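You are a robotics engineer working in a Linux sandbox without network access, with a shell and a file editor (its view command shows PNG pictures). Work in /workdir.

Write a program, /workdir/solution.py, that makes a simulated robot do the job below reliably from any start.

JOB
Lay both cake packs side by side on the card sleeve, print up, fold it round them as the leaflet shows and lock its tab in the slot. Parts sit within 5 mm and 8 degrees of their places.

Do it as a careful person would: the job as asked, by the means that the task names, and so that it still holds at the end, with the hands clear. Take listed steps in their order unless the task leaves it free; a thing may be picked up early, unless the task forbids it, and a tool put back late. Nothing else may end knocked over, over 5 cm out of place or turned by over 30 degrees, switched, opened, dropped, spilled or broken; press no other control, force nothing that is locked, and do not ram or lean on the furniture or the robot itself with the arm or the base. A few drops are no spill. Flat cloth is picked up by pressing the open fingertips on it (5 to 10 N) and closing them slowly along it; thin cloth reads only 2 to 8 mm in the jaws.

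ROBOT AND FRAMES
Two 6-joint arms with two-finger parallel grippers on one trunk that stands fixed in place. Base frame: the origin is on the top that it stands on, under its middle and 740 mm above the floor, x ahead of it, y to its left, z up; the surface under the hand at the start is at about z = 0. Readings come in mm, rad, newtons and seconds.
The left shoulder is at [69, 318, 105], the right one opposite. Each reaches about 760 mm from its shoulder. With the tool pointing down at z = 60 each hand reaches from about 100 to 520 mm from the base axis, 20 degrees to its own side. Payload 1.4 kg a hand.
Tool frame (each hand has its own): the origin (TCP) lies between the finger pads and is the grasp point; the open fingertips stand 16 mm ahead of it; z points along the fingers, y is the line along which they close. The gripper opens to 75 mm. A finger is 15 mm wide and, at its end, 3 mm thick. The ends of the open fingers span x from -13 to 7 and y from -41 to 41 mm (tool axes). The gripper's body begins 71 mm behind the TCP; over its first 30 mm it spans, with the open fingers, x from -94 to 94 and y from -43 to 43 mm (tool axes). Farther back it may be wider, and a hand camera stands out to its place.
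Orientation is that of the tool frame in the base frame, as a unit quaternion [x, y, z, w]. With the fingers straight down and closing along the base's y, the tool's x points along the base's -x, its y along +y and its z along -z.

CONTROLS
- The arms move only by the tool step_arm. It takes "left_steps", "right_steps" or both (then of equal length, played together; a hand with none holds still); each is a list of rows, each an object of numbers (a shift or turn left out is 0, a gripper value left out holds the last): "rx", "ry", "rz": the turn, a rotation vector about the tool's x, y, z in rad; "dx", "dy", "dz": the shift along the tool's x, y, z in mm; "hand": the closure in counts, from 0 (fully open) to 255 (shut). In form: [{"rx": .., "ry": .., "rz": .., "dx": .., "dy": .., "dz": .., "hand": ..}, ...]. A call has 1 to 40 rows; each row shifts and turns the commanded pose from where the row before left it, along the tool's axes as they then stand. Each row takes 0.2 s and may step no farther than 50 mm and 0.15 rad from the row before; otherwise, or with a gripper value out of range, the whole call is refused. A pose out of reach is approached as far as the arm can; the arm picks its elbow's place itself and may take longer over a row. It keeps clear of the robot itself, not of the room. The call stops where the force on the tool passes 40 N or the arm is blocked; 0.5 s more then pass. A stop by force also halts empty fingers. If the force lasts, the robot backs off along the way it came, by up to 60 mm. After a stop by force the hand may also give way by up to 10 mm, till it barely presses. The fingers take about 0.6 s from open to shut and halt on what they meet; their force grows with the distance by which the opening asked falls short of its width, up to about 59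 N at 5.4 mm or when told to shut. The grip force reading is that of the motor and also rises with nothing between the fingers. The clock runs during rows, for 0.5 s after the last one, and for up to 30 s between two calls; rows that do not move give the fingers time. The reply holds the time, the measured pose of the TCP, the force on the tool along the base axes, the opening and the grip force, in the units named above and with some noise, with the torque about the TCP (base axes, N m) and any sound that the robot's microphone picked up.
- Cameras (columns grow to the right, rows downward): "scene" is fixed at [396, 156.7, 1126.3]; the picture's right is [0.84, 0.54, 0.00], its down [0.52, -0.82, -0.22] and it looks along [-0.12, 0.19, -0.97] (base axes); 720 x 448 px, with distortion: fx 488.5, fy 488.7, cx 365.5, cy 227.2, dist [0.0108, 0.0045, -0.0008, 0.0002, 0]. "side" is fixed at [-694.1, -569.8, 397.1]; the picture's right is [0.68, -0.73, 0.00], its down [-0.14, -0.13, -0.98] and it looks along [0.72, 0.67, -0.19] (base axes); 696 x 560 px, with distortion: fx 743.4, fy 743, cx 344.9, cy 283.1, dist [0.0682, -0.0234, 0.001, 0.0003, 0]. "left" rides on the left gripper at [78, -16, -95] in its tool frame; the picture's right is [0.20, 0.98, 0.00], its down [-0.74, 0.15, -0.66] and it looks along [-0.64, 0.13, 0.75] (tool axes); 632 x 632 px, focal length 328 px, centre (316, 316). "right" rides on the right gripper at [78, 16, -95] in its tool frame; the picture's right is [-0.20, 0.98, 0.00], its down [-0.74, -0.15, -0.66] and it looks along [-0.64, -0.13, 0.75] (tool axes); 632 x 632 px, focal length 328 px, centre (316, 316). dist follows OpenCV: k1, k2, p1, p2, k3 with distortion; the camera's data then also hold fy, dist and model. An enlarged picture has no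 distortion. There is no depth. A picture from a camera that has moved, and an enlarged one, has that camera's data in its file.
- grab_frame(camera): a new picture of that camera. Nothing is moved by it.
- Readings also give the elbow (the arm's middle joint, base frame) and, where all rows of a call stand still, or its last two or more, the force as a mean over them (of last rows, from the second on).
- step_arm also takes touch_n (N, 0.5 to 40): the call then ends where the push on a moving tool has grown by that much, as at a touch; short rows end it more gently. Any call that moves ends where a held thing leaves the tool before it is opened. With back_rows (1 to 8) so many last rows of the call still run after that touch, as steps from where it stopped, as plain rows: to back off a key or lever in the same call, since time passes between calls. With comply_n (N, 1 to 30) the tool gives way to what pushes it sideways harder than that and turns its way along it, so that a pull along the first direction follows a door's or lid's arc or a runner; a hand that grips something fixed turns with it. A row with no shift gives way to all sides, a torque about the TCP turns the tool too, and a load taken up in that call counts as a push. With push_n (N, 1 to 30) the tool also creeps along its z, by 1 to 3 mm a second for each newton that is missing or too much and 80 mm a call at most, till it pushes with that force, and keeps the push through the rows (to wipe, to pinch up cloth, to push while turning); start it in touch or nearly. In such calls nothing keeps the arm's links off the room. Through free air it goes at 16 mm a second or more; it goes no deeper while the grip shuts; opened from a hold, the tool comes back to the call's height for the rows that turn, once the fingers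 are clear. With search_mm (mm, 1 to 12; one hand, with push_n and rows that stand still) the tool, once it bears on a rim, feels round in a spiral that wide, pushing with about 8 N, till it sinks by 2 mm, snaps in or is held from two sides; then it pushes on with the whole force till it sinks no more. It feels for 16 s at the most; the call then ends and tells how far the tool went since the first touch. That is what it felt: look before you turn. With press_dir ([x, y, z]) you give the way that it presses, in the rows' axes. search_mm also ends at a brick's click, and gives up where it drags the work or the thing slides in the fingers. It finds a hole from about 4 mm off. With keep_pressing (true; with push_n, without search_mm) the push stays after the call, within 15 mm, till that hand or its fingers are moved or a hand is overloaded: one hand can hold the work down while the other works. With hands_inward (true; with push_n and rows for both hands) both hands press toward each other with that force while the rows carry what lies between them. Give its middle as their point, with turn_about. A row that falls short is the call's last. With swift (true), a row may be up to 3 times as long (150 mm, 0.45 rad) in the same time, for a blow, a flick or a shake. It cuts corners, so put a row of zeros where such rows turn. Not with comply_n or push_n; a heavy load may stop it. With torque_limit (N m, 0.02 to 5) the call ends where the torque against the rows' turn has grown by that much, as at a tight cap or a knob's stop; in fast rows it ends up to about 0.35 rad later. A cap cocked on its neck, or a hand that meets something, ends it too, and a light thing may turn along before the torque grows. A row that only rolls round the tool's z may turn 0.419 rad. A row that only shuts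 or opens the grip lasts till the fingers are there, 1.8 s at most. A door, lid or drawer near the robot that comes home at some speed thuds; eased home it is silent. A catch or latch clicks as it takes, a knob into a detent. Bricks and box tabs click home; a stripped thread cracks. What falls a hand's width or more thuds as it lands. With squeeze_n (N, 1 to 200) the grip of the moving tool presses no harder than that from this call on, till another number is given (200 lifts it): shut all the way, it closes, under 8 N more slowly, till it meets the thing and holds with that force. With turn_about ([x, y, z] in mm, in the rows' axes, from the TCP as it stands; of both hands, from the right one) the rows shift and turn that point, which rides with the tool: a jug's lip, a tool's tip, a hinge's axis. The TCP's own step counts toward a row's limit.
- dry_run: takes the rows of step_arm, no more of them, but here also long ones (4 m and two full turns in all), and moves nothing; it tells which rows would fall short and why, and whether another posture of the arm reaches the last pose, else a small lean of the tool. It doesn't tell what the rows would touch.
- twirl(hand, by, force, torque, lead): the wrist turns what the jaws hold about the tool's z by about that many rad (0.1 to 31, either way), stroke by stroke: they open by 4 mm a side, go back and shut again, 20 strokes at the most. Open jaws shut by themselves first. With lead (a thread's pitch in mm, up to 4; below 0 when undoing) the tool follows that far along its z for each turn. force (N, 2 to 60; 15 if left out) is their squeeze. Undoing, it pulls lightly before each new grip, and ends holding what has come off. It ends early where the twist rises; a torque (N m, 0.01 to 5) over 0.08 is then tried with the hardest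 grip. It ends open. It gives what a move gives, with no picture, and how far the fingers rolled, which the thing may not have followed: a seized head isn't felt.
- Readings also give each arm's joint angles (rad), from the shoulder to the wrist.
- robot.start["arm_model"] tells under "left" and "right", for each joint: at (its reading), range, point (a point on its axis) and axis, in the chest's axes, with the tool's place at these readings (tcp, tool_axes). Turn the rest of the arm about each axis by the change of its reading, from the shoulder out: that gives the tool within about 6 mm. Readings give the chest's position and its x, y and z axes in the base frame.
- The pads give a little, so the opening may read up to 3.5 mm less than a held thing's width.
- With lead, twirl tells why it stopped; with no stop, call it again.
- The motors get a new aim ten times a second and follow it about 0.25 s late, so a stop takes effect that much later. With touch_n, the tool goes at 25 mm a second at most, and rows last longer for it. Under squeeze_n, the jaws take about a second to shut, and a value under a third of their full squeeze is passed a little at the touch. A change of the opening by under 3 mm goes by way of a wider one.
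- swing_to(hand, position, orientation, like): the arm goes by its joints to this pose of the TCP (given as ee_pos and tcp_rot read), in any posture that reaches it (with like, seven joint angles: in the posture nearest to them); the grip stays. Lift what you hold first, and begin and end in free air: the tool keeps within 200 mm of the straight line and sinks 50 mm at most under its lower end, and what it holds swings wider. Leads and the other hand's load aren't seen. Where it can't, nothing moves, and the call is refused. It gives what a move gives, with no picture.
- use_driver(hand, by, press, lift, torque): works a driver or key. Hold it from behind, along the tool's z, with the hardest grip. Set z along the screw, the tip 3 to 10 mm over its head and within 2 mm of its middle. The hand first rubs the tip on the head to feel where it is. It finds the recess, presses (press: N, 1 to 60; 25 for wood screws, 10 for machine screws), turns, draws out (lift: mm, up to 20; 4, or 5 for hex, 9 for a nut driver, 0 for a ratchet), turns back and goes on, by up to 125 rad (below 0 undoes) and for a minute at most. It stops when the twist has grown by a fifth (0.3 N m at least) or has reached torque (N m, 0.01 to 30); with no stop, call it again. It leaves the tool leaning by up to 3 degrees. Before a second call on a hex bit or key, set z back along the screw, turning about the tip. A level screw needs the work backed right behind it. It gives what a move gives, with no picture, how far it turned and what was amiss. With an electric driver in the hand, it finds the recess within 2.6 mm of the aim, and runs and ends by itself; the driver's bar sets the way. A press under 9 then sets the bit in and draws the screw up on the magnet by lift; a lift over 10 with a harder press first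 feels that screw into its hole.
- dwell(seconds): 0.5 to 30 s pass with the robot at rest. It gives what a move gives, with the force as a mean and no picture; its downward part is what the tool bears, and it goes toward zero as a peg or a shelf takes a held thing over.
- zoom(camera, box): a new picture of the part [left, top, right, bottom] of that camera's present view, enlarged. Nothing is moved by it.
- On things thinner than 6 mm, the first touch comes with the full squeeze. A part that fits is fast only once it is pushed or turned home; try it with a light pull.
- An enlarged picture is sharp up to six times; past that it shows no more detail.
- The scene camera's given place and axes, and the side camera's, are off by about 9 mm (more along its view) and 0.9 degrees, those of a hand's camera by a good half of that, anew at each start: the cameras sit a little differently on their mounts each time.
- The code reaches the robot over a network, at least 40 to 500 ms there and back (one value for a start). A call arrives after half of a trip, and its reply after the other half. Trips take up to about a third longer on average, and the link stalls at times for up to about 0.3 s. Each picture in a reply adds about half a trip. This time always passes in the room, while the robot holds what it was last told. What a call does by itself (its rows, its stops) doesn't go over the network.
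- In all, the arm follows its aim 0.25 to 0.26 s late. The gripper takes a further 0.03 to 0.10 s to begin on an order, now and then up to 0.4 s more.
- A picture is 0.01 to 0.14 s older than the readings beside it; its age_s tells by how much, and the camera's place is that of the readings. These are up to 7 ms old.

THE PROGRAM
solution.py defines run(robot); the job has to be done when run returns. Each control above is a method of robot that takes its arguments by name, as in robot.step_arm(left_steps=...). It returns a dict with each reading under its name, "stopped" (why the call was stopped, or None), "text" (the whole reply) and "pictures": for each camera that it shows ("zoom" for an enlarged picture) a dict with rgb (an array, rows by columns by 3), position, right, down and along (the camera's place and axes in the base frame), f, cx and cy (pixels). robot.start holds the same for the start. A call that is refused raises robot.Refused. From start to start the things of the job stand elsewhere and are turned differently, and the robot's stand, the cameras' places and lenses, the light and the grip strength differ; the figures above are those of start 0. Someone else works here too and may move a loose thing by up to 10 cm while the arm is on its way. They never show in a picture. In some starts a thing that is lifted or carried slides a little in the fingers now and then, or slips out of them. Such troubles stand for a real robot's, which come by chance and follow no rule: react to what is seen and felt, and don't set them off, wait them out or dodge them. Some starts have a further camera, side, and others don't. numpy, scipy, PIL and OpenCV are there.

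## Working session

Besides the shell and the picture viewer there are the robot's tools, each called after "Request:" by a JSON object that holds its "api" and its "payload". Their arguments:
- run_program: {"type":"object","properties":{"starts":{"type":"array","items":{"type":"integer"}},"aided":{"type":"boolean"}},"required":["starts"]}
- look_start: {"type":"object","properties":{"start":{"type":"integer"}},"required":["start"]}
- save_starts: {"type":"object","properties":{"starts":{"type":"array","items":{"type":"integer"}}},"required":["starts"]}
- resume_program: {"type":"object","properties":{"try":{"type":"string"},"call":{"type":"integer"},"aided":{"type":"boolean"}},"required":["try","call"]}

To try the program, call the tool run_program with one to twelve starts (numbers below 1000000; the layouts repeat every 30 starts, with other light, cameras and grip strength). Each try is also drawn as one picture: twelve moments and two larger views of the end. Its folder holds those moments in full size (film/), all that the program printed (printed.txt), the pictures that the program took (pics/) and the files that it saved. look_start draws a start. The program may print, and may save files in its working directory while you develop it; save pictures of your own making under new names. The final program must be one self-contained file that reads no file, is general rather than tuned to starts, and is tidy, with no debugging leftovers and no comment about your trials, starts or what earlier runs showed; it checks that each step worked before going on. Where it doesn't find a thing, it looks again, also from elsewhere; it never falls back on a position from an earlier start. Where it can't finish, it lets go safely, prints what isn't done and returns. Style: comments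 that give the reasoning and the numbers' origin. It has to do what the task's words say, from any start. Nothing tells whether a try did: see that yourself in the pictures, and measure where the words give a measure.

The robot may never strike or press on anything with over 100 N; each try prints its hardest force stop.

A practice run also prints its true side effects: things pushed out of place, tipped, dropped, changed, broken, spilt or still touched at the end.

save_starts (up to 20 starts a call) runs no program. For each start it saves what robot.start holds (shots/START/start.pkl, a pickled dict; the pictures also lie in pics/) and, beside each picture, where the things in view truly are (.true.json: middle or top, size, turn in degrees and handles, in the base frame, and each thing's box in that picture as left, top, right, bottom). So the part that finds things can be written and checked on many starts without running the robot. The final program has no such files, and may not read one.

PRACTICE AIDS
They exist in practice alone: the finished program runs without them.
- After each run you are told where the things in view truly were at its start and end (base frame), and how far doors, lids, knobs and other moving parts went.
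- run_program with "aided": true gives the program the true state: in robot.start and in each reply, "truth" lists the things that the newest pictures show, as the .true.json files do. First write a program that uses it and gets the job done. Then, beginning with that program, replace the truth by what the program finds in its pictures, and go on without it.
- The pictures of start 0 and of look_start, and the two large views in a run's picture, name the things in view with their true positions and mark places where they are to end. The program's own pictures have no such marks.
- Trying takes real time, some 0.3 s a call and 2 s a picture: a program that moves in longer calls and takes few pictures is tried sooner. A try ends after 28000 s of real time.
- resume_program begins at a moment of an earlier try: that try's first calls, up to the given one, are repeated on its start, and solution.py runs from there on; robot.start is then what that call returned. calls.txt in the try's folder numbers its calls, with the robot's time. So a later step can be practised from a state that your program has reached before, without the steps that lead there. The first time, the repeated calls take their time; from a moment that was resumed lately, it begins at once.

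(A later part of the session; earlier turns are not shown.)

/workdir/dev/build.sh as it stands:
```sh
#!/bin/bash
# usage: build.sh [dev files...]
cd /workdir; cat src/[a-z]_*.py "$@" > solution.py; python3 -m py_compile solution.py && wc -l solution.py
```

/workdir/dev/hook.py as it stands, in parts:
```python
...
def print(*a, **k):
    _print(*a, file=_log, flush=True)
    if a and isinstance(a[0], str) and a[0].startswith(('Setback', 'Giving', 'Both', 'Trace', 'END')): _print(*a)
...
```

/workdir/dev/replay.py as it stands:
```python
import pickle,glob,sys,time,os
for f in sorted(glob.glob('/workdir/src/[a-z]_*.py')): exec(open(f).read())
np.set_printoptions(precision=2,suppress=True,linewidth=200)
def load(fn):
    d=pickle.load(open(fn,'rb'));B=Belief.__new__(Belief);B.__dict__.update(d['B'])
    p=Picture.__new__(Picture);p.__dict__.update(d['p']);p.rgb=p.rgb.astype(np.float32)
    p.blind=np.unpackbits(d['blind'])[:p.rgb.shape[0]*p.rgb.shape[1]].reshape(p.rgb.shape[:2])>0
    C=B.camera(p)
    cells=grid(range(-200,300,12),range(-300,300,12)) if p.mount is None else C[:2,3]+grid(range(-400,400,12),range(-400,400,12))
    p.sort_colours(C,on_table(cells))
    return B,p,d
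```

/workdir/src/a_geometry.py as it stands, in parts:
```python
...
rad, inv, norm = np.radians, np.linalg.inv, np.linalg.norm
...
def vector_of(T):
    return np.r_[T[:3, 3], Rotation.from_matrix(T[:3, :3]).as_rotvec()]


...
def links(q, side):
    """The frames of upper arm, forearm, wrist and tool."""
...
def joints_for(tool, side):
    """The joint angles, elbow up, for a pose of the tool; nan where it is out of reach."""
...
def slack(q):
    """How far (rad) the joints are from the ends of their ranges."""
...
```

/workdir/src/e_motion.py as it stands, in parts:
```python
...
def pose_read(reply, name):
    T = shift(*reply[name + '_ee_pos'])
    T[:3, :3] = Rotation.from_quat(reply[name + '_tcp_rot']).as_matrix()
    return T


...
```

Request:
{"api": "run_program", "payload": {"starts": [0,1,2,3,4,5,6,7,8,9,10,11], "aided": true}}

```text
start 0: the program ran to its end; ended at 700 s after 350 calls; force stops 0; side effects: none; picture: runs/039_start0/film.png
truly, at the start (base frame, mm): card sleeve middle [189.0, 221.0, 1.0], turned 62.0 degrees; cake pack middle [286.0, 492.0, 20.0], turned 146.0 degrees; cake pack middle [434.0, 553.0, 20.0], turned -165.0 degrees; card sleeve tab wall middle [297.0, 425.0, 8.0], turned to 20.0 degrees (shut 90.0, open 0.0); card sleeve top panel middle [263.0, 360.0, 1.0], turned to -0.0 degrees (shut 90.0, open 0.0); twin pack leaflet middle [430.0, 24.0, 133.0], turned -122.0 degrees; card sleeve side wall middle [228.0, 294.0, 1.0], turned to -0.0 degrees (shut 90.0, open 0.0)
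truly, at the end (base frame, mm): card sleeve middle [367.0, 256.0, 1.0], turned 108.0 degrees; cake pack middle [367.0, 284.0, 22.0], turned -168.0 degrees; cake pack middle [375.0, 234.0, 22.0], turned -168.0 degrees; card sleeve tab wall middle [312.0, 422.0, 105.0], turned to 64.3 degrees (shut 90.0, open 0.0); card sleeve top panel middle [322.0, 391.0, 48.0], turned to 28.9 degrees (shut 90.0, open 0.0); card sleeve side wall middle [341.0, 334.0, 6.0], turned to 14.3 degrees (shut 90.0, open 0.0); twin pack leaflet middle [431.0, 24.0, 133.0], turned -122.0 degrees
truly, parts that move: card sleeve tab wall turns from 90 (shut) to 0 (open) degrees: 20 at the start, 17.6 to 146.8 on the way, 64.3 at the end; card sleeve top panel turns from 90 (shut) to 0 (open) degrees: -0 at the start, -0.3 to 95.4 on the way, 28.9 at the end; card sleeve side wall turns from 90 (shut) to 0 (open) degrees: -0 at the start, -0.1 to 65.4 on the way, 14.3 at the end
Setback: the card does not stay curled
Setback: the card does not stay curled
Setback: the card does not stay curled
Setback: the card does not stay curled
Setback: the hand cannot reach that far
Setback: the hand cannot reach that far
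Setback: the hand cannot reach that far
Setback: the hand cannot reach that far
Setback: the hand cannot reach that far
Setback: the hand cannot reach that far
Giving up, as it kept going wrong. Not done: folding and locking, taking the hand away.
END 350 calls 1004s T[367 256 108] f[14, 29, 64] P(26.6,-8.7,22/84) P(-23.4,-0.8,22/84) | B[362 257 108] f[13 30 61] P(26.7,-8.8,22/84) P(-24.1,-2.9,22/84)

start 1: the program ran to its end; ended at 266 s after 134 calls; force stops 0; side effects: none; picture: runs/039_start1/film.png
truly, at the start (base frame, mm): card sleeve middle [219.0, 256.0, 1.0], turned -138.0 degrees; cake pack middle [213.0, 436.0, 20.0], turned -75.0 degrees; cake pack middle [415.0, 560.0, 20.0], turned 161.0 degrees; twin pack leaflet middle [342.0, 113.0, 133.0], turned -143.0 degrees; card sleeve side wall middle [158.0, 201.0, 1.0], turned to -0.0 degrees (shut 90.0, open 0.0)
truly, at the end (base frame, mm): card sleeve middle [210.0, 269.0, 1.0], turned -138.0 degrees; cake pack middle [-85.0, 128.0, 20.0], turned 92.0 degrees; cake pack middle [533.0, 358.0, 20.0], turned -171.0 degrees; card sleeve tab wall middle [37.0, 116.0, 8.0], turned to 20.0 degrees (shut 90.0, open 0.0); card sleeve top panel middle [92.0, 165.0, 1.0], turned to 0.0 degrees (shut 90.0, open 0.0); card sleeve side wall middle [148.0, 214.0, 1.0], turned to -0.0 degrees (shut 90.0, open 0.0); twin pack leaflet middle [342.0, 113.0, 133.0], turned -143.0 degrees
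truly, parts that move: card sleeve side wall turns from 90 (shut) to 0 (open) degrees: -0 at the start, -0.1 to -0 on the way, -0 at the end; card sleeve top panel turns from 90 (shut) to 0 (open) degrees: -0 at the start, -0 to 0.2 on the way, 0 at the end; card sleeve tab wall turns from 90 (shut) to 0 (open) degrees: 20 at the start, 20 to 20 on the way, 20 at the end
Setback: the arm was stopped (out of reach)
Setback: the arm was stopped (out of reach)
Setback: the arm was stopped (out of reach)
Setback: the arm was stopped (out of reach)
Setback: the arm was stopped (out of reach)
Setback: the arm was stopped (out of reach)
Setback: the arm was stopped (out of reach)
Setback: the arm was stopped (out of reach)
Setback: the arm was stopped (out of reach)
Setback: the arm was stopped (out of reach)
Giving up, as it kept going wrong. Not done: making room for the fold, laying the packs on the sleeve, drawing the packs together, folding and locking, taking the hand away.
END 134 calls 357s T[ 210  269 -138] f[0, 0, 20] P(313.6,-92.6,20/50) P(-299.6,150.0,20/147) | B[ 212  276 -138] f[ 0  0 18] P(-296.9,146.3,20/147) P(314.3,-88.7,20/51)

start 2: the program ran to its end; ended at 449 s after 238 calls; force stops 0; side effects: none; picture: runs/039_start2/film.png
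truly, at the start (base frame, mm): card sleeve middle [250.0, 296.0, 1.0], turned -127.0 degrees; cake pack middle [483.0, 383.0, 20.0], turned -76.0 degrees; cake pack middle [332.0, 540.0, 20.0], turned 88.0 degrees; twin pack leaflet middle [453.0, 71.0, 133.0], turned -140.0 degrees; card sleeve side wall middle [201.0, 230.0, 1.0], turned to -0.0 degrees (shut 90.0, open 0.0); card sleeve tab wall middle [112.0, 111.0, 8.0], turned to 20.0 degrees (shut 90.0, open 0.0)
truly, at the end (base frame, mm): card sleeve middle [375.0, 417.0, 1.0], turned 111.0 degrees; cake pack middle [360.0, 448.0, 22.0], turned 21.0 degrees; cake pack middle [379.0, 402.0, 22.0], turned 21.0 degrees; card sleeve tab wall middle [392.0, 374.0, 23.0], turned to 89.0 degrees (shut 90.0, open 0.0); card sleeve top panel middle [372.0, 424.0, 44.0], turned to 90.5 degrees (shut 90.0, open 0.0); card sleeve side wall middle [353.0, 473.0, 23.0], turned to 89.4 degrees (shut 90.0, open 0.0); twin pack leaflet middle [453.0, 71.0, 133.0], turned -140.0 degrees
truly, parts that move: card sleeve side wall turns from 90 (shut) to 0 (open) degrees: -0 at the start, -0 to 95.7 on the way, 89.4 at the end; card sleeve tab wall turns from 90 (shut) to 0 (open) degrees: 20 at the start, 19.9 to 137.8 on the way, 89 at the end; card sleeve top panel turns from 90 (shut) to 0 (open) degrees: -0 at the start, -0.1 to 90.5 on the way, 90.5 at the end
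Setback: the card does not stay curled
Setback: the card does not stay curled
Both packs are in the sleeve, and its tab is locked.
END 238 calls 601s T[375 417 111] f[89, 90, 89] P(34.3,2.9,22/90) P(-15.4,1.6,22/90) | B[377 425 111] f[88 91 88] P(35.4,1.4,22/90) P(-14.4,1.1,22/90)

start 3: the program ran to its end; ended at 624 s after 300 calls; force stops 0; side effects: none; picture: runs/039_start3/film.png
truly, at the start (base frame, mm): card sleeve middle [201.0, 216.0, 1.0], turned 155.0 degrees; cake pack middle [332.0, 318.0, 20.0], turned 144.0 degrees; cake pack middle [359.0, 499.0, 20.0], turned 102.0 degrees; twin pack leaflet middle [411.0, 16.0, 133.0], turned -137.0 degrees; card sleeve tab wall middle [-10.0, 312.0, 8.0], turned to 20.0 degrees (shut 90.0, open 0.0); card sleeve top panel middle [57.0, 282.0, 1.0], turned to -0.0 degrees (shut 90.0, open 0.0); card sleeve side wall middle [126.0, 251.0, 1.0], turned to -0.0 degrees (shut 90.0, open 0.0)
truly, at the end (base frame, mm): card sleeve middle [419.0, 430.0, 1.0], turned 108.0 degrees; cake pack middle [408.0, 463.0, 22.0], turned -162.0 degrees; cake pack middle [425.0, 415.0, 22.0], turned 18.0 degrees; twin pack leaflet middle [411.0, 16.0, 133.0], turned -137.0 degrees
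truly, parts that move: card sleeve tab wall turns from 90 (shut) to 0 (open) degrees: 20 at the start, 19.6 to 141.6 on the way, 82.4 at the end; card sleeve top panel turns from 90 (shut) to 0 (open) degrees: -0 at the start, -0.1 to 97.2 on the way, 97.1 at the end; card sleeve side wall turns from 90 (shut) to 0 (open) degrees: -0 at the start, -0.1 to 91.4 on the way, 82.8 at the end
Both packs are in the sleeve, and its tab is locked.
END 300 calls 762s T[419 430 108] f[83, 97, 82] P(34.8,0.3,22/90) P(-16.1,-1.1,22/90) | B[426 427 108] f[82 97 82] P(-14.8,-2.0,22/90) P(35.2,-0.7,22/90)

start 4: the program ran to its end; ended at 237 s after 133 calls; force stops 0; side effects: none; picture: runs/039_start4/film.png
truly, at the start (base frame, mm): card sleeve middle [164.0, 120.0, 1.0], turned 137.0 degrees; cake pack middle [219.0, 402.0, 20.0], turned 127.0 degrees; cake pack middle [367.0, 496.0, 20.0], turned 102.0 degrees; twin pack leaflet middle [356.0, -5.0, 133.0], turned -129.0 degrees; card sleeve tab wall middle [-4.0, 278.0, 8.0], turned to 20.0 degrees (shut 90.0, open 0.0); card sleeve top panel middle [50.0, 228.0, 1.0], turned to -0.0 degrees (shut 90.0, open 0.0); card sleeve side wall middle [104.0, 176.0, 1.0], turned to -0.0 degrees (shut 90.0, open 0.0)
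truly, at the end (base frame, mm): card sleeve middle [162.0, 123.0, 1.0], turned 137.0 degrees; cake pack middle [219.0, 402.0, 20.0], turned 127.0 degrees; cake pack middle [539.0, 407.0, 20.0], turned 57.0 degrees; card sleeve side wall middle [102.0, 179.0, 1.0], turned to 0.0 degrees (shut 90.0, open 0.0); card sleeve top panel middle [47.0, 231.0, 1.0], turned to 0.0 degrees (shut 90.0, open 0.0); card sleeve tab wall middle [-6.0, 281.0, 8.0], turned to 20.0 degrees (shut 90.0, open 0.0); twin pack leaflet middle [356.0, -5.0, 133.0], turned -129.0 degrees
truly, parts that move: card sleeve tab wall turns from 90 (shut) to 0 (open) degrees: 20 at the start, 20 to 20 on the way, 20 at the end; card sleeve top panel turns from 90 (shut) to 0 (open) degrees: -0 at the start, -0 to -0 on the way, 0 at the end; card sleeve side wall turns from 90 (shut) to 0 (open) degrees: -0 at the start, -0 to -0 on the way, 0 at the end
Setback: the arm was stopped (out of reach)
Setback: the arm was stopped (out of reach)
Setback: the arm was stopped (out of reach)
Setback: the arm was stopped (out of reach)
Setback: the arm was stopped (out of reach)
Setback: the arm was stopped (out of reach)
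Setback: the arm was stopped (out of reach)
Setback: the arm was stopped (out of reach)
Setback: the arm was stopped (out of reach)
Setback: the arm was stopped (out of reach)
Giving up, as it kept going wrong. Not done: making room for the fold, laying the packs on the sleeve, drawing the packs together, folding and locking, taking the hand away.
END 133 calls 317s T[162 123 137] f[0, 0, 20] P(148.6,-242.9,20/170) P(-82.0,-464.8,20/100) | B[145 116 136] f[ 0  0 19] P(150.2,-240.5,20/170) P(-78.0,-464.2,20/100)

start 5: the program ran to its end; ended at 492 s after 228 calls; force stops 0; side effects: none; picture: runs/039_start5/film.png
truly, at the start (base frame, mm): card sleeve middle [158.0, -167.0, 1.0], turned -158.0 degrees; cake pack middle [213.0, -332.0, 20.0], turned 93.0 degrees; cake pack middle [-4.0, -537.0, 20.0], turned -65.0 degrees; card sleeve side wall middle [81.0, -197.0, 1.0], turned to -0.0 degrees (shut 90.0, open 0.0); card sleeve top panel middle [11.0, -225.0, 1.0], turned to -0.0 degrees (shut 90.0, open 0.0)
truly, at the end (base frame, mm): card sleeve middle [87.0, -651.0, 1.0], turned 14.0 degrees; cake pack middle [71.0, -652.0, 22.0], turned 104.0 degrees; cake pack middle [121.0, -643.0, 22.0], turned -76.0 degrees; card sleeve tab wall middle [44.0, -661.0, 23.0], turned to 83.3 degrees (shut 90.0, open 0.0); card sleeve top panel middle [99.0, -648.0, 44.0], turned to 96.7 degrees (shut 90.0, open 0.0); card sleeve side wall middle [148.0, -636.0, 23.0], turned to 83.2 degrees (shut 90.0, open 0.0); twin pack leaflet middle [-230.0, -227.0, 133.0], turned 107.0 degrees
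truly, parts that move: card sleeve side wall turns from 90 (shut) to 0 (open) degrees: -0 at the start, -0.1 to 93.9 on the way, 83.2 at the end; card sleeve top panel turns from 90 (shut) to 0 (open) degrees: -0 at the start, -0.3 to 96.7 on the way, 96.7 at the end; card sleeve tab wall turns from 90 (shut) to 0 (open) degrees: 20 at the start, 19.8 to 138.6 on the way, 83.3 at the end
Both packs are in the sleeve, and its tab is locked.
END 228 calls 624s T[  87 -651   14] f[83, 97, 83] P(-15.8,2.9,22/90) P(34.9,-0.5,22/90) | B[  97 -646   14] f[82 98 82] P(-13.2,1.7,22/91) P(35.5,-0.5,22/90)

start 6: the program ran to its end; ended at 254 s after 100 calls; force stops 0; side effects: none; picture: runs/039_start6/film.png
truly, at the start (base frame, mm): card sleeve middle [128.0, 173.0, 1.0], turned 151.0 degrees; cake pack middle [243.0, 302.0, 20.0], turned 51.0 degrees; cake pack middle [396.0, 431.0, 20.0], turned 111.0 degrees; twin pack leaflet middle [428.0, 34.0, 133.0], turned -130.0 degrees; card sleeve top panel middle [-10.0, 249.0, 1.0], turned to -0.0 degrees (shut 90.0, open 0.0); card sleeve tab wall middle [-75.0, 285.0, 8.0], turned to 20.0 degrees (shut 90.0, open 0.0); card sleeve side wall middle [55.0, 213.0, 1.0], turned to -0.0 degrees (shut 90.0, open 0.0)
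truly, at the end (base frame, mm): card sleeve middle [128.0, 173.0, 1.0], turned 151.0 degrees; cake pack middle [243.0, 302.0, 20.0], turned 51.0 degrees; cake pack middle [141.0, -61.0, 20.0], turned 55.0 degrees; card sleeve side wall middle [55.0, 213.0, 1.0], turned to -0.0 degrees (shut 90.0, open 0.0); card sleeve top panel middle [-10.0, 249.0, 1.0], turned to -0.0 degrees (shut 90.0, open 0.0); card sleeve tab wall middle [-75.0, 285.0, 8.0], turned to 20.0 degrees (shut 90.0, open 0.0); twin pack leaflet middle [428.0, 34.0, 133.0], turned -130.0 degrees
truly, parts that move: card sleeve top panel turns from 90 (shut) to 0 (open) degrees: -0 at the start, -0 to -0 on the way, -0 at the end; card sleeve tab wall turns from 90 (shut) to 0 (open) degrees: 20 at the start, 20 to 20 on the way, 20 at the end; card sleeve side wall turns from 90 (shut) to 0 (open) degrees: -0 at the start, -0 to -0 on the way, -0 at the end
Setback: the arm was stopped (stopped in row 14 (left hand): the arm was blocked (arm near the robot's body); the commanded pose is now the measured one)
Setback: the arm was stopped (out of reach)
Setback: the arm was stopped (out of reach)
Setback: the arm was stopped (out of reach)
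Setback: the arm was stopped (out of reach)
Setback: the arm was stopped (out of reach)
Setback: the arm was stopped (out of reach)
Setback: the arm was stopped (out of reach)
Setback: the arm was stopped (out of reach)
Setback: the arm was stopped (out of reach)
Giving up, as it kept going wrong. Not done: making room for the fold, laying the packs on the sleeve, drawing the packs together, folding and locking, taking the hand away.
END 100 calls 342s T[128 173 151] f[0, 0, 20] P(-38.0,-168.6,20/80) P(-124.8,198.4,20/84) | B[118 163 151] f[ 0  0 19] P(-40.3,-168.9,20/80) P(-124.5,197.6,20/84)

start 7: the program ran to its end; ended at 1393 s after 761 calls; force stops 0; side effects: none; picture: runs/039_start7/film.png
truly, at the start (base frame, mm): card sleeve middle [228.0, 298.0, 1.0], turned -139.0 degrees; cake pack middle [355.0, 376.0, 20.0], turned -132.0 degrees; cake pack middle [304.0, 477.0, 20.0], turned 171.0 degrees; card sleeve side wall middle [166.0, 244.0, 1.0], turned to -0.0 degrees (shut 90.0, open 0.0); card sleeve top panel middle [109.0, 194.0, 1.0], turned to -0.0 degrees (shut 90.0, open 0.0); twin pack leaflet middle [455.0, 112.0, 133.0], turned -140.0 degrees; card sleeve tab wall middle [54.0, 146.0, 8.0], turned to 20.0 degrees (shut 90.0, open 0.0)
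truly, at the end (base frame, mm): card sleeve middle [457.0, 495.0, 1.0], turned 131.0 degrees; cake pack middle [429.0, 528.0, 22.0], turned -141.0 degrees; cake pack middle [462.0, 488.0, 22.0], turned -140.0 degrees; card sleeve side wall middle [403.0, 558.0, 1.0], turned to 0.0 degrees (shut 90.0, open 0.0); card sleeve top panel middle [354.0, 615.0, 1.0], turned to -0.0 degrees (shut 90.0, open 0.0); card sleeve tab wall middle [306.0, 670.0, 8.0], turned to 19.5 degrees (shut 90.0, open 0.0); twin pack leaflet middle [455.0, 112.0, 133.0], turned -140.0 degrees
truly, parts that move: card sleeve side wall turns from 90 (shut) to 0 (open) degrees: -0 at the start, -0.1 to 0.1 on the way, 0 at the end; card sleeve top panel turns from 90 (shut) to 0 (open) degrees: -0 at the start, -0.2 to 0.2 on the way, -0 at the end; card sleeve tab wall turns from 90 (shut) to 0 (open) degrees: 20 at the start, 19.5 to 20 on the way, 19.5 at the end
Setback: the packs do not come to lie together
Setback: the packs do not come to lie together
Setback: the packs do not come to lie together
Setback: the packs do not come to lie together
Setback: the packs do not come to lie together
Setback: the packs do not come to lie together
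Setback: the packs do not come to lie together
Setback: the packs do not come to lie together
Setback: the packs do not come to lie together
Setback: the packs do not come to lie together
Giving up, as it kept going wrong. Not done: drawing the packs together, folding and locking, taking the hand away.
END 761 calls 1471s T[457 495 131] f[0, 0, 20] P(43.3,-0.5,22/88) P(-8.6,0.8,22/89) | B[463 501 130] f[ 0  0 19] P(-9.0,1.2,22/89) P(42.1,-0.4,22/89)

start 8: the program ran to its end; ended at 1063 s after 675 calls; force stops 0; side effects: none; picture: runs/039_start8/film.png
truly, at the start (base frame, mm): card sleeve middle [200.0, 241.0, 1.0], turned -107.0 degrees; cake pack middle [395.0, 307.0, 20.0], turned 55.0 degrees; cake pack middle [434.0, 450.0, 20.0], turned 152.0 degrees; card sleeve tab wall middle [132.0, 20.0, 8.0], turned to 20.0 degrees (shut 90.0, open 0.0); twin pack leaflet middle [438.0, 64.0, 133.0], turned -147.0 degrees; card sleeve side wall middle [176.0, 162.0, 1.0], turned to -0.0 degrees (shut 90.0, open 0.0); card sleeve top panel middle [153.0, 90.0, 1.0], turned to -0.0 degrees (shut 90.0, open 0.0)
truly, at the end (base frame, mm): card sleeve middle [456.0, 505.0, 1.0], turned 140.0 degrees; cake pack middle [426.0, 531.0, 22.0], turned 49.0 degrees; cake pack middle [465.0, 498.0, 22.0], turned -130.0 degrees; card sleeve side wall middle [392.0, 558.0, 1.0], turned to 0.1 degrees (shut 90.0, open 0.0); card sleeve top panel middle [334.0, 606.0, 1.0], turned to -0.1 degrees (shut 90.0, open 0.0); card sleeve tab wall middle [278.0, 653.0, 8.0], turned to 19.6 degrees (shut 90.0, open 0.0); twin pack leaflet middle [438.0, 64.0, 133.0], turned -147.0 degrees
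truly, parts that move: card sleeve tab wall turns from 90 (shut) to 0 (open) degrees: 20 at the start, 19.6 to 20 on the way, 19.6 at the end; card sleeve side wall turns from 90 (shut) to 0 (open) degrees: -0 at the start, -0.2 to 0.2 on the way, 0.1 at the end; card sleeve top panel turns from 90 (shut) to 0 (open) degrees: -0 at the start, -0.2 to 0.2 on the way, -0.1 at the end
Setback: the arm was stopped (stopped in row 11 (left hand): the held thing left the tool; the commanded pose is now the measured one)
Setback: the arm was stopped (out of reach)
Setback: the arm was stopped (out of reach)
Setback: the arm was stopped (out of reach)
Setback: the arm was stopped (out of reach)
Setback: the arm was stopped (out of reach)
Setback: the arm was stopped (out of reach)
Setback: the arm was stopped (out of reach)
Setback: the arm was stopped (out of reach)
Setback: the packs do not come to lie together
Setback: the packs do not come to lie together
Setback: the packs do not come to lie together
Setback: the packs do not come to lie together
Setback: the packs do not come to lie together
Setback: the packs do not come to lie together
Setback: the hand cannot reach that far
Setback: the hand cannot reach that far
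Setback: the hand cannot reach that far
Setback: the hand cannot reach that far
Giving up, as it kept going wrong. Not done: drawing the packs together, folding and locking, taking the hand away.
END 675 calls 1220s T[456 505 140] f[0, 0, 20] P(39.7,-0.6,22/89) P(-11.4,-0.4,22/90) | B[455 498 140] f[ 0  0 18] P(38.3,-1.1,22/89) P(-11.7,-0.4,22/89)

start 9: the program ran to its end; ended at 1198 s after 747 calls; force stops 0; side effects: none; picture: runs/039_start9/film.png
truly, at the start (base frame, mm): card sleeve middle [246.0, 214.0, 1.0], turned 110.0 degrees; cake pack middle [336.0, 496.0, 20.0], turned -83.0 degrees; cake pack middle [422.0, 401.0, 20.0], turned 33.0 degrees; card sleeve tab wall middle [167.0, 431.0, 8.0], turned to 20.0 degrees (shut 90.0, open 0.0); card sleeve top panel middle [192.0, 362.0, 1.0], turned to -0.0 degrees (shut 90.0, open 0.0); card sleeve side wall middle [218.0, 292.0, 1.0], turned to -0.0 degrees (shut 90.0, open 0.0); twin pack leaflet middle [456.0, 87.0, 133.0], turned -135.0 degrees
truly, at the end (base frame, mm): card sleeve middle [381.0, 416.0, 1.0], turned 113.0 degrees; cake pack middle [385.0, 406.0, 22.0], turned -156.0 degrees; cake pack middle [366.0, 453.0, 22.0], turned -156.0 degrees; card sleeve side wall middle [348.0, 492.0, 1.0], turned to 0.0 degrees (shut 90.0, open 0.0); card sleeve top panel middle [318.0, 561.0, 1.0], turned to -0.0 degrees (shut 90.0, open 0.0); card sleeve tab wall middle [289.0, 628.0, 8.0], turned to 19.8 degrees (shut 90.0, open 0.0); twin pack leaflet middle [456.0, 87.0, 133.0], turned -135.0 degrees
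truly, parts that move: card sleeve tab wall turns from 90 (shut) to 0 (open) degrees: 20 at the start, 19.8 to 20 on the way, 19.8 at the end; card sleeve top panel turns from 90 (shut) to 0 (open) degrees: -0 at the start, -0.2 to -0 on the way, -0 at the end; card sleeve side wall turns from 90 (shut) to 0 (open) degrees: -0 at the start, -0 to 0.2 on the way, 0 at the end
Setback: the packs do not come to lie together
Setback: the packs do not come to lie together
Setback: the packs do not come to lie together
Setback: the packs do not come to lie together
Setback: the packs do not come to lie together
Setback: the packs do not come to lie together
Setback: the packs do not come to lie together
Setback: the packs do not come to lie together
Setback: the packs do not come to lie together
Setback: the packs do not come to lie together
Giving up, as it kept going wrong. Not done: drawing the packs together, folding and locking, taking the hand away.
END 747 calls 1302s T[381 416 113] f[0, 0, 20] P(-10.8,0.2,22/91) P(39.9,-0.6,22/91) | B[385 429 113] f[ 0  0 18] P(39.5,-1.2,22/91) P(-11.0,0.1,22/90)

start 10: the program ran to its end; ended at 83 s after 33 calls; force stops 0; side effects: cake pack is still touched; picture: runs/039_start10/film.png
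truly, at the start (base frame, mm): card sleeve middle [264.0, 242.0, 1.0], turned -121.0 degrees; cake pack middle [182.0, 392.0, 20.0], turned 175.0 degrees; cake pack middle [377.0, 577.0, 20.0], turned 57.0 degrees; twin pack leaflet middle [372.0, 39.0, 133.0], turned -122.0 degrees; card sleeve tab wall middle [145.0, 44.0, 8.0], turned to 20.0 degrees (shut 90.0, open 0.0); card sleeve top panel middle [183.0, 107.0, 1.0], turned to -0.0 degrees (shut 90.0, open 0.0)
truly, at the end (base frame, mm): card sleeve middle [264.0, 242.0, 1.0], turned -121.0 degrees; cake pack middle [256.0, 458.0, 20.0], turned 178.0 degrees; cake pack middle [-3.0, 115.0, 34.0], turned -71.0 degrees; card sleeve tab wall middle [145.0, 44.0, 8.0], turned to 20.0 degrees (shut 90.0, open 0.0); card sleeve top panel middle [183.0, 107.0, 1.0], turned to -0.0 degrees (shut 90.0, open 0.0); card sleeve side wall middle [221.0, 172.0, 1.0], turned to -0.0 degrees (shut 90.0, open 0.0); twin pack leaflet middle [372.0, 39.0, 133.0], turned -122.0 degrees
truly, parts that move: card sleeve tab wall turns from 90 (shut) to 0 (open) degrees: 20 at the start, 20 to 20 on the way, 20 at the end; card sleeve top panel turns from 90 (shut) to 0 (open) degrees: -0 at the start, -0 to -0 on the way, -0 at the end; card sleeve side wall turns from 90 (shut) to 0 (open) degrees: -0 at the start, -0 to -0 on the way, -0 at the end
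ut of reach)
Setback: the arm was stopped (out of reach)
Setback: the arm was stopped (out of reach)
Setback: the arm was stopped (out of reach)
Setback: the arm was stopped (out of reach)
Setback: the arm was stopped (out of reach)
Setback: the arm was stopped (out of reach)
Setback: the arm was stopped (out of reach)
Giving up, as it kept going wrong. Not done: making room for the fold, laying the packs on the sleeve, drawing the packs together, folding and locking, taking the hand away.
Traceback (most recent call last):
  File "solution.py", line 1892, in run
    job.persist(step)
    ~~~~~~~~~~~^^^^^^
  File "solution.py", line 1876, in persist
    raise Setback('it kept going wrong')
<run_path>.Setback: it kept going wrong

During handling of the above exception, another exception occurred:

Traceback (most recent call last):
  File "solution.py", line 2041, in run
    else: _run(robot)
          ~~~~^^^^^^^
  File "solution.py", line 1897, in run
    job.let_go()
    ~~~~~~~~~~^^
  File "solution.py", line 2019, in g
    print(f"{c.robot.n} > {name} [{_time.time()-_T0:.0f}s]"); r = f(c, *a, **k); print(c.robot.n, '<', name, show(c, a, r)); return r
                                                                  ~^^^^^^^^^^^^
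  File "solution.py", line 1849, in let_go
    self.rise(-(self.tool() @ self.load())[Z, 3], 5)
    ~~~~~~~~~^^^^^^^^^^^^^^^^^^^^^^^^^^^^^^^^^^^^^^^
  File "solution.py", line 1310, in rise
    self.go(shift(z=mm) @ self.belief.tool(self.arm.goal), step, width)
    ~~~~~~~^^^^^^^^^^^^^^^^^^^^^^^^^^^^^^^^^^^^^^^^^^^^^^^^^^^^^^^^^^^^
  File "solution.py", line 1307, in go
    self.glide(straight(self.belief.tool(self.arm.goal), tool, step, 0.008 * step), width, **options)
    ~~~~~~~~~~^^^^^^^^^^^^^^^^^^^^^^^^^^^^^^^^^^^^^^^^^^^^^^^^^^^^^^^^^^^^^^^^^^^^^^^^^^^^^^^^^^^^^^^
  File "solution.py", line 1302, in glide
    self.arm.follow(self.belief.readings_for(np.asarray(tools)), width, **options)
    ~~~~~~~~~~~~~~~^^^^^^^^^^^^^^^^^^^^^^^^^^^^^^^^^^^^^^^^^^^^^^^^^^^^^^^^^^^^^^^
  File "solution.py", line 1188, in follow
    self.send(rows, **options)
    ~~~~~~~~~^^^^^^^^^^^^^^^^^
  File "solution.py", line 1174, in send
    raise Setback(f"the arm was stopped ({reply['stopped'] or 'out of reach'})")
<run_path>.Setback: the arm was stopped (out of reach)

END 33 calls 133s T[ 264  242 -121] f[0, 0, 20] P(-181.0,-118.1,20/119) P(246.4,-163.5,34/50 tilt4) | B[ 249  266 -121] f[ 0  0 20] P(-179.5,-118.5,20/119) P(244.5,-162.4,36/50)

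start 11: the program ran to its end; ended at 530 s after 263 calls; force stops 0; side effects: none; picture: runs/039_start11/film.png
truly, at the start (base frame, mm): card sleeve middle [201.0, 391.0, 1.0], turned -87.0 degrees; cake pack middle [434.0, 418.0, 20.0], turned 125.0 degrees; cake pack middle [571.0, 410.0, 20.0], turned -53.0 degrees; card sleeve side wall middle [205.0, 309.0, 1.0], turned to -0.0 degrees (shut 90.0, open 0.0); twin pack leaflet middle [324.0, 27.0, 133.0], turned -130.0 degrees; card sleeve top panel middle [209.0, 233.0, 1.0], turned to -0.0 degrees (shut 90.0, open 0.0); card sleeve tab wall middle [212.0, 160.0, 8.0], turned to 20.0 degrees (shut 90.0, open 0.0)
truly, at the end (base frame, mm): card sleeve middle [444.0, 502.0, 1.0], turned 136.0 degrees; cake pack middle [436.0, 327.0, 20.0], turned -176.0 degrees; cake pack middle [572.0, 410.0, 20.0], turned -55.0 degrees; card sleeve side wall middle [384.0, 559.0, 1.0], turned to 0.0 degrees (shut 90.0, open 0.0); twin pack leaflet middle [324.0, 27.0, 133.0], turned -130.0 degrees; card sleeve top panel middle [330.0, 611.0, 1.0], turned to -0.1 degrees (shut 90.0, open 0.0); card sleeve tab wall middle [276.0, 661.0, 8.0], turned to 19.6 degrees (shut 90.0, open 0.0)
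truly, parts that move: card sleeve side wall turns from 90 (shut) to 0 (open) degrees: -0 at the start, -0.2 to 0.3 on the way, 0 at the end; card sleeve top panel turns from 90 (shut) to 0 (open) degrees: -0 at the start, -0.3 to 0.2 on the way, -0.1 at the end; card sleeve tab wall turns from 90 (shut) to 0 (open) degrees: 20 at the start, 19.6 to 20 on the way, 19.6 at the end
Setback: the fingers did not get the pack
Setback: the fingers did not get the pack
Setback: the fingers did not get the pack
Setback: the fingers did not get the pack
Setback: the fingers did not get the pack
Setback: the fingers did not get the pack
Setback: the fingers did not get the pack
Setback: the fingers did not get the pack
Setback: the fingers did not get the pack
Setback: the fingers did not get the pack
Giving up, as it kept going wrong. Not done: laying the packs on the sleeve, drawing the packs together, folding and locking, taking the hand away.
END 263 calls 585s T[444 502 136] f[0, 0, 20] P(-115.8,131.4,20/48) P(-156.0,-22.7,20/169) | B[448 504 137] f[ 0  0 18] P(-156.4,-21.4,20/169) P(-115.8,130.7,20/48)
```

```bash
cd /workdir; for s in 1 4 6 10 8; do echo == $s; grep -v 'travel miss' runs/039_start$s/log.txt | grep -B7 -A4 -m1 'Setback.*\(out of reach\|blocked\)' | cut -c1-200; done
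```

```text
== 1
        T[ 219  256 -138] f[0, 0, 20] P(-116.0,-137.8,20/63) P(-301.6,134.3,20/147)
plan [208.3 252.2] -137.0 -> [460.8 539.3] 137.0 room [-35.3  33.5] cam 1.0 len 755 aside []
30 > stroke [105s]
32 see hand [0, 1, 2] ok[0] no[] [126   0   0]/[138   0   0] 0.4s jump[11.7 -0.9 -0.9] B[ 211  257 -137] f[ 0  0 20] P(-314.7,136.5,20/146) P(-132.2,-137.4,20/63)
        T[ 219  256 -138] f[0, 0, 20] P(-116.0,-137.8,20/63) P(-301.6,134.3,20/147)
32 > press [116s]
36 settle 2.6 -> 1.5 in 3
Setback: the arm was stopped (out of reach)
37 > let_go [122s]
39 < let_go B[114.7 -21.9  61.5] A[189.6 -20.8  61. ] w74.9 miss10.7 F[1.7, -0.1, -1.0] T[ 219  257 -138] f[0, 0, 20] P(-115.3,-137.0,20/63) P(-300.9,135.0,20/147)
41 see hand [0, 1, 2] ok[0, 1] no[] [175  66  12]/[185  66  12] 0.6s jump[ 7.7  1.8 -3.9] B[ 218  263 -137] f[ 0  0 19] P(-295.9,133.5,20/146) P(-116.2,-135.9,20/62)
        T[ 219  257 -138] f[0, 0, 20] P(-115.3,-137.0,20/63) P(-300.9,135.0,20/147)
== 4
        T[164 120 137] f[0, 0, 20] P(152.1,-243.8,20/170) P(-78.5,-465.6,20/100)
plan [153.  111.3] 136.0 -> [383.  448.7] 113.0 room [-23.7  39.4] cam 1.0 len 758 aside []
30 > stroke [109s]
32 see hand [0, 1, 2] ok[0, 1] no[] [114  30   0]/[114  30   0] 0.3s jump[-3.  -2.5  0.5] B[151 111 136] f[ 0  0 19] P(154.1,-241.4,20/171) P(-72.2,-467.1,20/101)
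        T[164 120 137] f[0, 0, 20] P(152.1,-243.8,20/170) P(-78.5,-465.6,20/100)
32 > press [117s]
36 settle 1.6 -> 1.7 in 3
Setback: the arm was stopped (out of reach)
37 > let_go [122s]
39 < let_go B[11.3  0.9 63.5] A[86.3  1.1 64.8] w75.1 miss8.6 F[-0.5, 1.0, -1.8] T[164 120 137] f[0, 0, 20] P(152.1,-243.8,20/170) P(-78.5,-465.6,20/100)
41 see hand [0, 1, 2] ok[0, 1, 2] no[] [224 104  94]/[224 104  94] 0.9s jump[-2.7  0.9 -0.6] B[150 113 136] f[ 0  0 19] P(152.7,-240.9,20/170) P(-75.4,-463.9,20/101)
        T[164 120 137] f[0, 0, 20] P(152.1,-243.8,20/170) P(-78.5,-465.6,20/100)
== 6
28 settle 3.3 -> 0.9 in 1
29 > release [118s]
31 < release B[-158.5  207.8   47.9] A[-96.5 201.6  48.3] w62.3 miss5.9 F[0.2, 0.2, -0.2] T[128 173 151] f[0, 0, 20] P(-38.0,-168.6,20/80) P(-124.8,198.4,20/84)
32 see hand [0, 1, 2] ok[2] no[] [  0   0 103]/[  0   0 103] 0.2s jump[ 2.8 -0.1  0.7] B[118 162 151] f[ 0  0 19] P(-38.8,-168.4,20/80) P(-124.9,203.4,20/84)
        T[128 173 151] f[0, 0, 20] P(-38.0,-168.6,20/80) P(-124.8,198.4,20/84)
plan [118.2 161.9] 151.0 -> [375.5 416.5] 110.0 room [-44.8  42.1] cam 1.0 len 1059 aside []
32 > stroke [124s]
Setback: the arm was stopped (stopped in row 14 (left hand): the arm was blocked (arm near the robot's body); the commanded pose is now the measured one)
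33 > let_go [129s]
35 < let_go B[-41.8   4.4 108.6] A[ 33.    5.6 110.7] w74.9 miss1.2 F[-0.4, 0.3, -1.1] T[128 173 151] f[0, 0, 20] P(-38.0,-168.6,20/80) P(-124.8,198.4,20/84)
37 see hand [0, 1, 2] ok[0, 2] no[] [152   0  62]/[153   0  62] 0.5s jump[-0.9  0.9  0.9] B[118 162 151] f[ 0  0 19] P(-40.0,-168.3,20/79) P(-124.1,197.3,20/84)
        T[128 173 151] f[0, 0, 20] P(-38.0,-168.6,20/80) P(-124.8,198.4,20/84)
== 10
12 see hand [0, 1, 2] ok[2] no[] [  0   0 104]/[  0   0 104] 0.2s jump[ 2.   1.  -0.7] B[ 248  266 -121] f[ 0  0 20] P(-179.9,-117.1,20/119) P(-345.5,-75.1,20/179)
        T[ 264  242 -121] f[0, 0, 20] P(-181.0,-118.1,20/119) P(-345.4,-75.7,20/178)
13 settle 2.6 -> 2.6 in 0
16 settle 3.3 -> 0.9 in 2
18 < pick_up B[-342.7 -102.1   43.6] A[-341.2  -53.2   43.1] w49.0 miss7.7 F[0.5, 0.0, -1.9] T[ 264  242 -121] f[0, 0, 20] P(-181.0,-118.1,20/119) P(-340.2,-78.4,37/178 tilt1)
21 see hand [0, 1, 2] ok[0, 2] no[] [62  0 74]/[62  0 74] 0.4s jump[ 0.3 -2.3 -0.9] B[ 249  266 -121] f[ 0  0 20] P(-179.5,-118.5,20/119) P(241.5,-157.7,30/50)
        T[ 264  242 -121] f[0, 0, 20] P(-181.0,-118.1,20/119) P(243.3,-158.3,28/50 tilt5)
Setback: the arm was stopped (out of reach)
23 > let_go [122s]
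Setback: the arm was stopped (out of reach)
24 > let_go [123s]
Setback: the arm was stopped (out of reach)
== 8
plan [196.2 233.4] -107.0 -> [395.9 457. ] 120.0 room [-99.9  41.6] cam 1.0 len 689 aside []
44 > stroke [170s]
46 see hand [0, 1, 2] ok[0, 1] no[] [126  76   0]/[133  76   0] 0.4s jump[ 1.2  1.8 -0.2] B[ 196  233 -107] f[ 0  0 19] P(-120.6,166.5,20/162) P(167.0,-178.6,20/36)
        T[ 200  241 -107] f[0, 0, 20] P(-120.1,167.2,20/162) P(169.1,-180.4,20/36)
46 > press [179s]
49 settle 4.7 -> 1.0 in 2
51 < press sunk 1.4 B[117.2  -0.    3.4] A[192.3  -0.5   3.4] w75.1 miss0.2 F[0.6, -0.8, 8.3]
Setback: the arm was stopped (out of reach)
52 > let_go [192s]
Setback: the arm was stopped (out of reach)
54 > let_go [195s]
Setback: the arm was stopped (out of reach)
```

```bash
cd /workdir; cat > /tmp/t.py <<'E'
exec(open('/workdir/dev/replay.py').read())
for s,ns in ((1,[36,37]),(4,[36,37]),(6,[33,40,41,42,43,44,45]),(10,[22,23,24]),(8,[51,52,53,54,55])):
    L,F=pickle.load(open(f'runs/039_start{s}/lag.pkl','rb'))
    for n,side,q,a,f,t in F:
        if n in ns: print(s,n,'q',q,'aim',a,'tcp',links(q,side)[-1][:3,3].round(),links(a,side)[-1][:3,3].round(),'slack',slack(a).round(2))
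E
python3 /tmp/t.py; sed -n 37,38p runs/039_start1/calls.txt; grep -n "Setback" -B3 runs/039_start6/log.txt | sed -n 5,14p | cut -c1-160
```

```text
1 36 q [ 1.49 -0.74  2.71  0.76  1.82  0.66] aim [ 1.48 -0.74  2.73  0.77  1.82  0.65] tcp [ 86. 147.  24.] [ 89. 154.  19.] slack 0.17
1 37 q [ 1.5  -0.74  2.71  0.76  1.82  0.67] aim [ 1.49 -0.71  2.78  0.83  1.81  0.67] tcp [ 85. 147.  22.] [ 82. 185.  -3.] slack 0.15
4 36 q [ 0.98 -0.37  2.53  1.01  1.68  1.76] aim [ 0.99 -0.37  2.53  1.01  1.69  1.77] tcp [131. 151.  21.] [130. 151.  21.] slack 0.27
4 37 q [ 0.98 -0.37  2.54  1.    1.68  1.75] aim [ 0.98 -0.35  2.57  0.99  1.71  1.76] tcp [131. 151.  19.] [129. 164.   7.] slack 0.26
6 33 q [ 1.24 -0.41  2.39  1.08  1.44 -0.79] aim [ 1.26 -0.48  2.44  1.1   1.48 -0.8 ] tcp [118. 159.  60.] [117. 174.  58.] slack 0.26
6 40 q [ 1.17 -0.32  2.34  1.19  1.56 -0.75] aim [ 1.28 -0.46  2.44  1.09  1.48 -0.78] tcp [138. 188.  65.] [114. 172.  56.] slack 0.27
6 41 q [ 1.17 -0.32  2.34  1.19  1.56 -0.75] aim [ 1.17 -0.32  2.34  1.19  1.56 -0.75] tcp [137. 187.  65.] [138. 188.  65.] slack 0.32
6 42 q [ 1.18 -0.32  2.08  1.46  1.55 -0.75] aim [ 1.18 -0.31  2.07  1.46  1.55 -0.75] tcp [137. 183. 132.] [139. 180. 133.] slack 0.08
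6 43 q [ 1.22 -0.17  2.18  1.41  1.29 -1.33] aim [ 1.22 -0.16  2.17  1.41  1.29 -1.33] tcp [105. 163.  83.] [105. 160.  82.] slack 0.12
6 45 q [ 0.55 -0.17  2.17  1.18  2.03 -0.41] aim [ 0.56 -0.15  2.16  1.19  2.03 -0.39] tcp [254. 285. 103.] [256. 283. 104.] slack 0.35
10 22 q [ 2.04 -0.38  2.35  0.88  1.84  0.77] aim [ 2.03 -0.38  2.34  0.85  1.84  0.77] tcp [-21. 106.  68.] [-24.  95.  75.] slack 0.36
10 23 q [ 2.02 -0.38  2.35  0.88  1.82  0.76] aim [ 2.02 -0.39  2.32  0.81  1.84  0.76] tcp [-21. 105.  69.] [-29.  81.  84.] slack 0.37
10 24 q [ 2.03 -0.38  2.35  0.88  1.83  0.76] aim [ 2.02 -0.37  2.41  0.79  1.82  0.76] tcp [-21. 105.  69.] [-23. 102.  54.] slack 0.36
8 51 q [ 1.26 -0.24  2.46  0.68  1.9   0.91] aim [ 1.26 -0.22  2.5   0.71  1.87  0.89] tcp [147.  97.  18.] [137. 118.   4.] slack 0.37
8 52 q [ 0.89 -0.64  2.68  0.78  1.8   0.57] aim [ 0.82 -0.64  2.73  0.84  1.85  0.49] tcp [165. 195.  18.] [158. 232.   4.] slack 0.17
8 53 q [ 0.89 -0.64  2.68  0.78  1.8   0.57] aim [ 0.89 -0.64  2.68  0.78  1.8   0.57] tcp [165. 195.  18.] [165. 195.  18.] slack 0.2
8 54 q [ 0.89 -0.66  2.68  0.84  1.84  0.58] aim [ 0.99 -0.73  2.45  1.12  1.84  0.67] tcp [162. 206.  20.] [147. 199.  83.] slack 0.17
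8 55 q [ 0.9  -0.66  2.68  0.84  1.84  0.58] aim [ 0.89 -0.66  2.68  0.84  1.84  0.58] tcp [162. 206.  20.] [162. 205.  20.] slack 0.19
37 84.4 s step_arm
38 85.5 s step_arm
--
53-39 > bring_sleeve [145s]
54-plan [118.5 162.4] 151.0 -> [453.2 498.1] 130.0 room [-45.3  36.6] cam 1.0 len 1034 aside []
55-39 > stroke [146s]
56:Setback: the arm was stopped (out of reach)
--
65-46 > bring_sleeve [167s]
66-plan [119.  162.3] 151.0 -> [375.5 416.5] 110.0 room [-44.7  42.1] cam 1.0 len 1055 aside []
67-46 > stroke [171s]
68:Setback: the arm was stopped (out of reach)
```

```bash
cd /workdir; cat > dev/x_guard.py <<'E'


def run(robot):
    np.set_printoptions(precision=1, suppress=True)
    aim = pose_read(robot.start, 'left')
    q0 = joints_for(aim, 1)
    for q in ([1.49,-0.71,2.78,0.83,1.81,0.67],[0.98,-0.35,2.57,0.99,1.71,1.76],[1.28,-0.46,2.44,1.09,1.48,-0.78],[2.02,-0.39,2.32,0.81,1.84,0.76],[0.82,-0.64,2.73,0.84,1.85,0.49]):
        rows = []; a = aim
        for t in np.linspace(0, 1, 21)[1:]:
            P = links(q0 + t * (np.array(q) - q0), 1)[-1]
            rows.append(dict(zip(('dx', 'dy', 'dz', 'rx', 'ry', 'rz'), vector_of(inv(a) @ P).tolist()))); a = P
        r = robot.dry_run(left_steps=rows)
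        print(q, r['text'], [k for k in r if k not in ('text',)])
        r = robot.dry_run(left_steps=[dict(zip(('dx', 'dy', 'dz', 'rx', 'ry', 'rz'), vector_of(inv(aim) @ P).tolist()))])
        print('single', r['text'])
E
dev/build.sh dev/x_guard.py
```

```text
1914 solution.py
```

Request:
{"api": "run_program", "payload": {"starts": [0], "aided": true}}

```text
start 0: the program ran to its end; ended at 2 s after 10 calls; force stops 0; side effects: none; picture: runs/040_start0/film.png
truly, at the start (base frame, mm): card sleeve middle [189.0, 221.0, 1.0], turned 62.0 degrees; cake pack middle [286.0, 492.0, 20.0], turned 146.0 degrees; cake pack middle [434.0, 553.0, 20.0], turned -165.0 degrees; card sleeve tab wall middle [297.0, 425.0, 8.0], turned to 20.0 degrees (shut 90.0, open 0.0); card sleeve top panel middle [263.0, 360.0, 1.0], turned to -0.0 degrees (shut 90.0, open 0.0); twin pack leaflet middle [430.0, 24.0, 133.0], turned -122.0 degrees; card sleeve side wall middle [228.0, 294.0, 1.0], turned to -0.0 degrees (shut 90.0, open 0.0)
truly, at the end (base frame, mm): card sleeve middle [189.0, 221.0, 1.0], turned 62.0 degrees; cake pack middle [286.0, 492.0, 20.0], turned 146.0 degrees; cake pack middle [434.0, 553.0, 20.0], turned -165.0 degrees; card sleeve tab wall middle [297.0, 425.0, 8.0], turned to 20.0 degrees (shut 90.0, open 0.0); card sleeve top panel middle [263.0, 360.0, 1.0], turned to -0.0 degrees (shut 90.0, open 0.0); twin pack leaflet middle [430.0, 24.0, 133.0], turned -122.0 degrees; card sleeve side wall middle [228.0, 294.0, 1.0], turned to -0.0 degrees (shut 90.0, open 0.0)
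truly, parts that move: card sleeve tab wall turns from 90 (shut) to 0 (open) degrees: 20 at the start, 20 to 20 on the way, 20 at the end; card sleeve top panel turns from 90 (shut) to 0 (open) degrees: -0 at the start, -0 to -0 on the way, -0 at the end; card sleeve side wall turns from 90 (shut) to 0 (open) degrees: -0 at the start, -0 to -0 on the way, -0 at the end
hes the last pose from here; it does with the tool turned by [0.367, 0.367, 0.017] rad about the base axes)
[0.98, -0.35, 2.57, 0.99, 1.71, 1.76] left hand would fall short: row 20 (row 20: the arm would meet the robot's body; short by 9.0 mm and 0.017 rad; no clear posture reaches the last pose from here; it does with the tool turned by [0.0, 0.262, 0.035] rad about the base axes) ['stopped', 'left hand would fall short', 'truth', 'pictures']
single left hand would fall short: row 1 (row 1: the arm would meet the robot's body; short by 260.0 mm and 0.419 rad; no clear posture reaches the last pose from here; it does with the tool turned by [0.0, 0.262, 0.035] rad about the base axes)
[1.28, -0.46, 2.44, 1.09, 1.48, -0.78] left hand would fall short: row 20 (row 20: the arm would meet the robot's body; short by 11.0 mm and 0.052 rad; no clear posture reaches the last pose from here; it does with the tool turned by [0.244, 0.454, -0.052] rad about the base axes) ['stopped', 'left hand would fall short', 'truth', 'pictures']
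single left hand would fall short: row 1 (row 1: the arm would meet the robot's body; short by 218.0 mm and 0.977 rad; no clear posture reaches the last pose from here; it does with the tool turned by [0.244, 0.454, -0.052] rad about the base axes)
[2.02, -0.39, 2.32, 0.81, 1.84, 0.76] left hand would fall short: row 18, 19, 20 (row 18: the arm would meet the robot's body; short by 5.0 mm and 0.017 rad; no clear posture reaches the last pose from here; it does with the tool turned by [-0.087, 0.209, -0.122] rad about the base axes) ['stopped', 'left hand would fall short', 'truth', 'pictures']
single left hand would fall short: row 1 (row 1: the arm would meet the robot's body; short by 351.0 mm and 0.768 rad; no clear posture reaches the last pose from here; it does with the tool turned by [-0.087, 0.209, -0.122] rad about the base axes)
[0.82, -0.64, 2.73, 0.84, 1.85, 0.49] left hand would fall short: row 15, 16, 17, 18, 19, 20 (row 15: the arm would meet the robot's body; short by 15.0 mm and 0.017 rad; no clear posture reaches the last pose from here; it does with the tool turned by [0.07, 0.244, 0.035] rad about the base axes) ['stopped', 'left hand would fall short', 'truth', 'pictures']
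single left hand would fall short: row 1 (row 1: the arm would meet the robot's body; short by 152.0 mm and 0.175 rad; no clear posture reaches the last pose from here; it does with the tool turned by [0.209, 0.122, 0.087] rad about the base axes)
```

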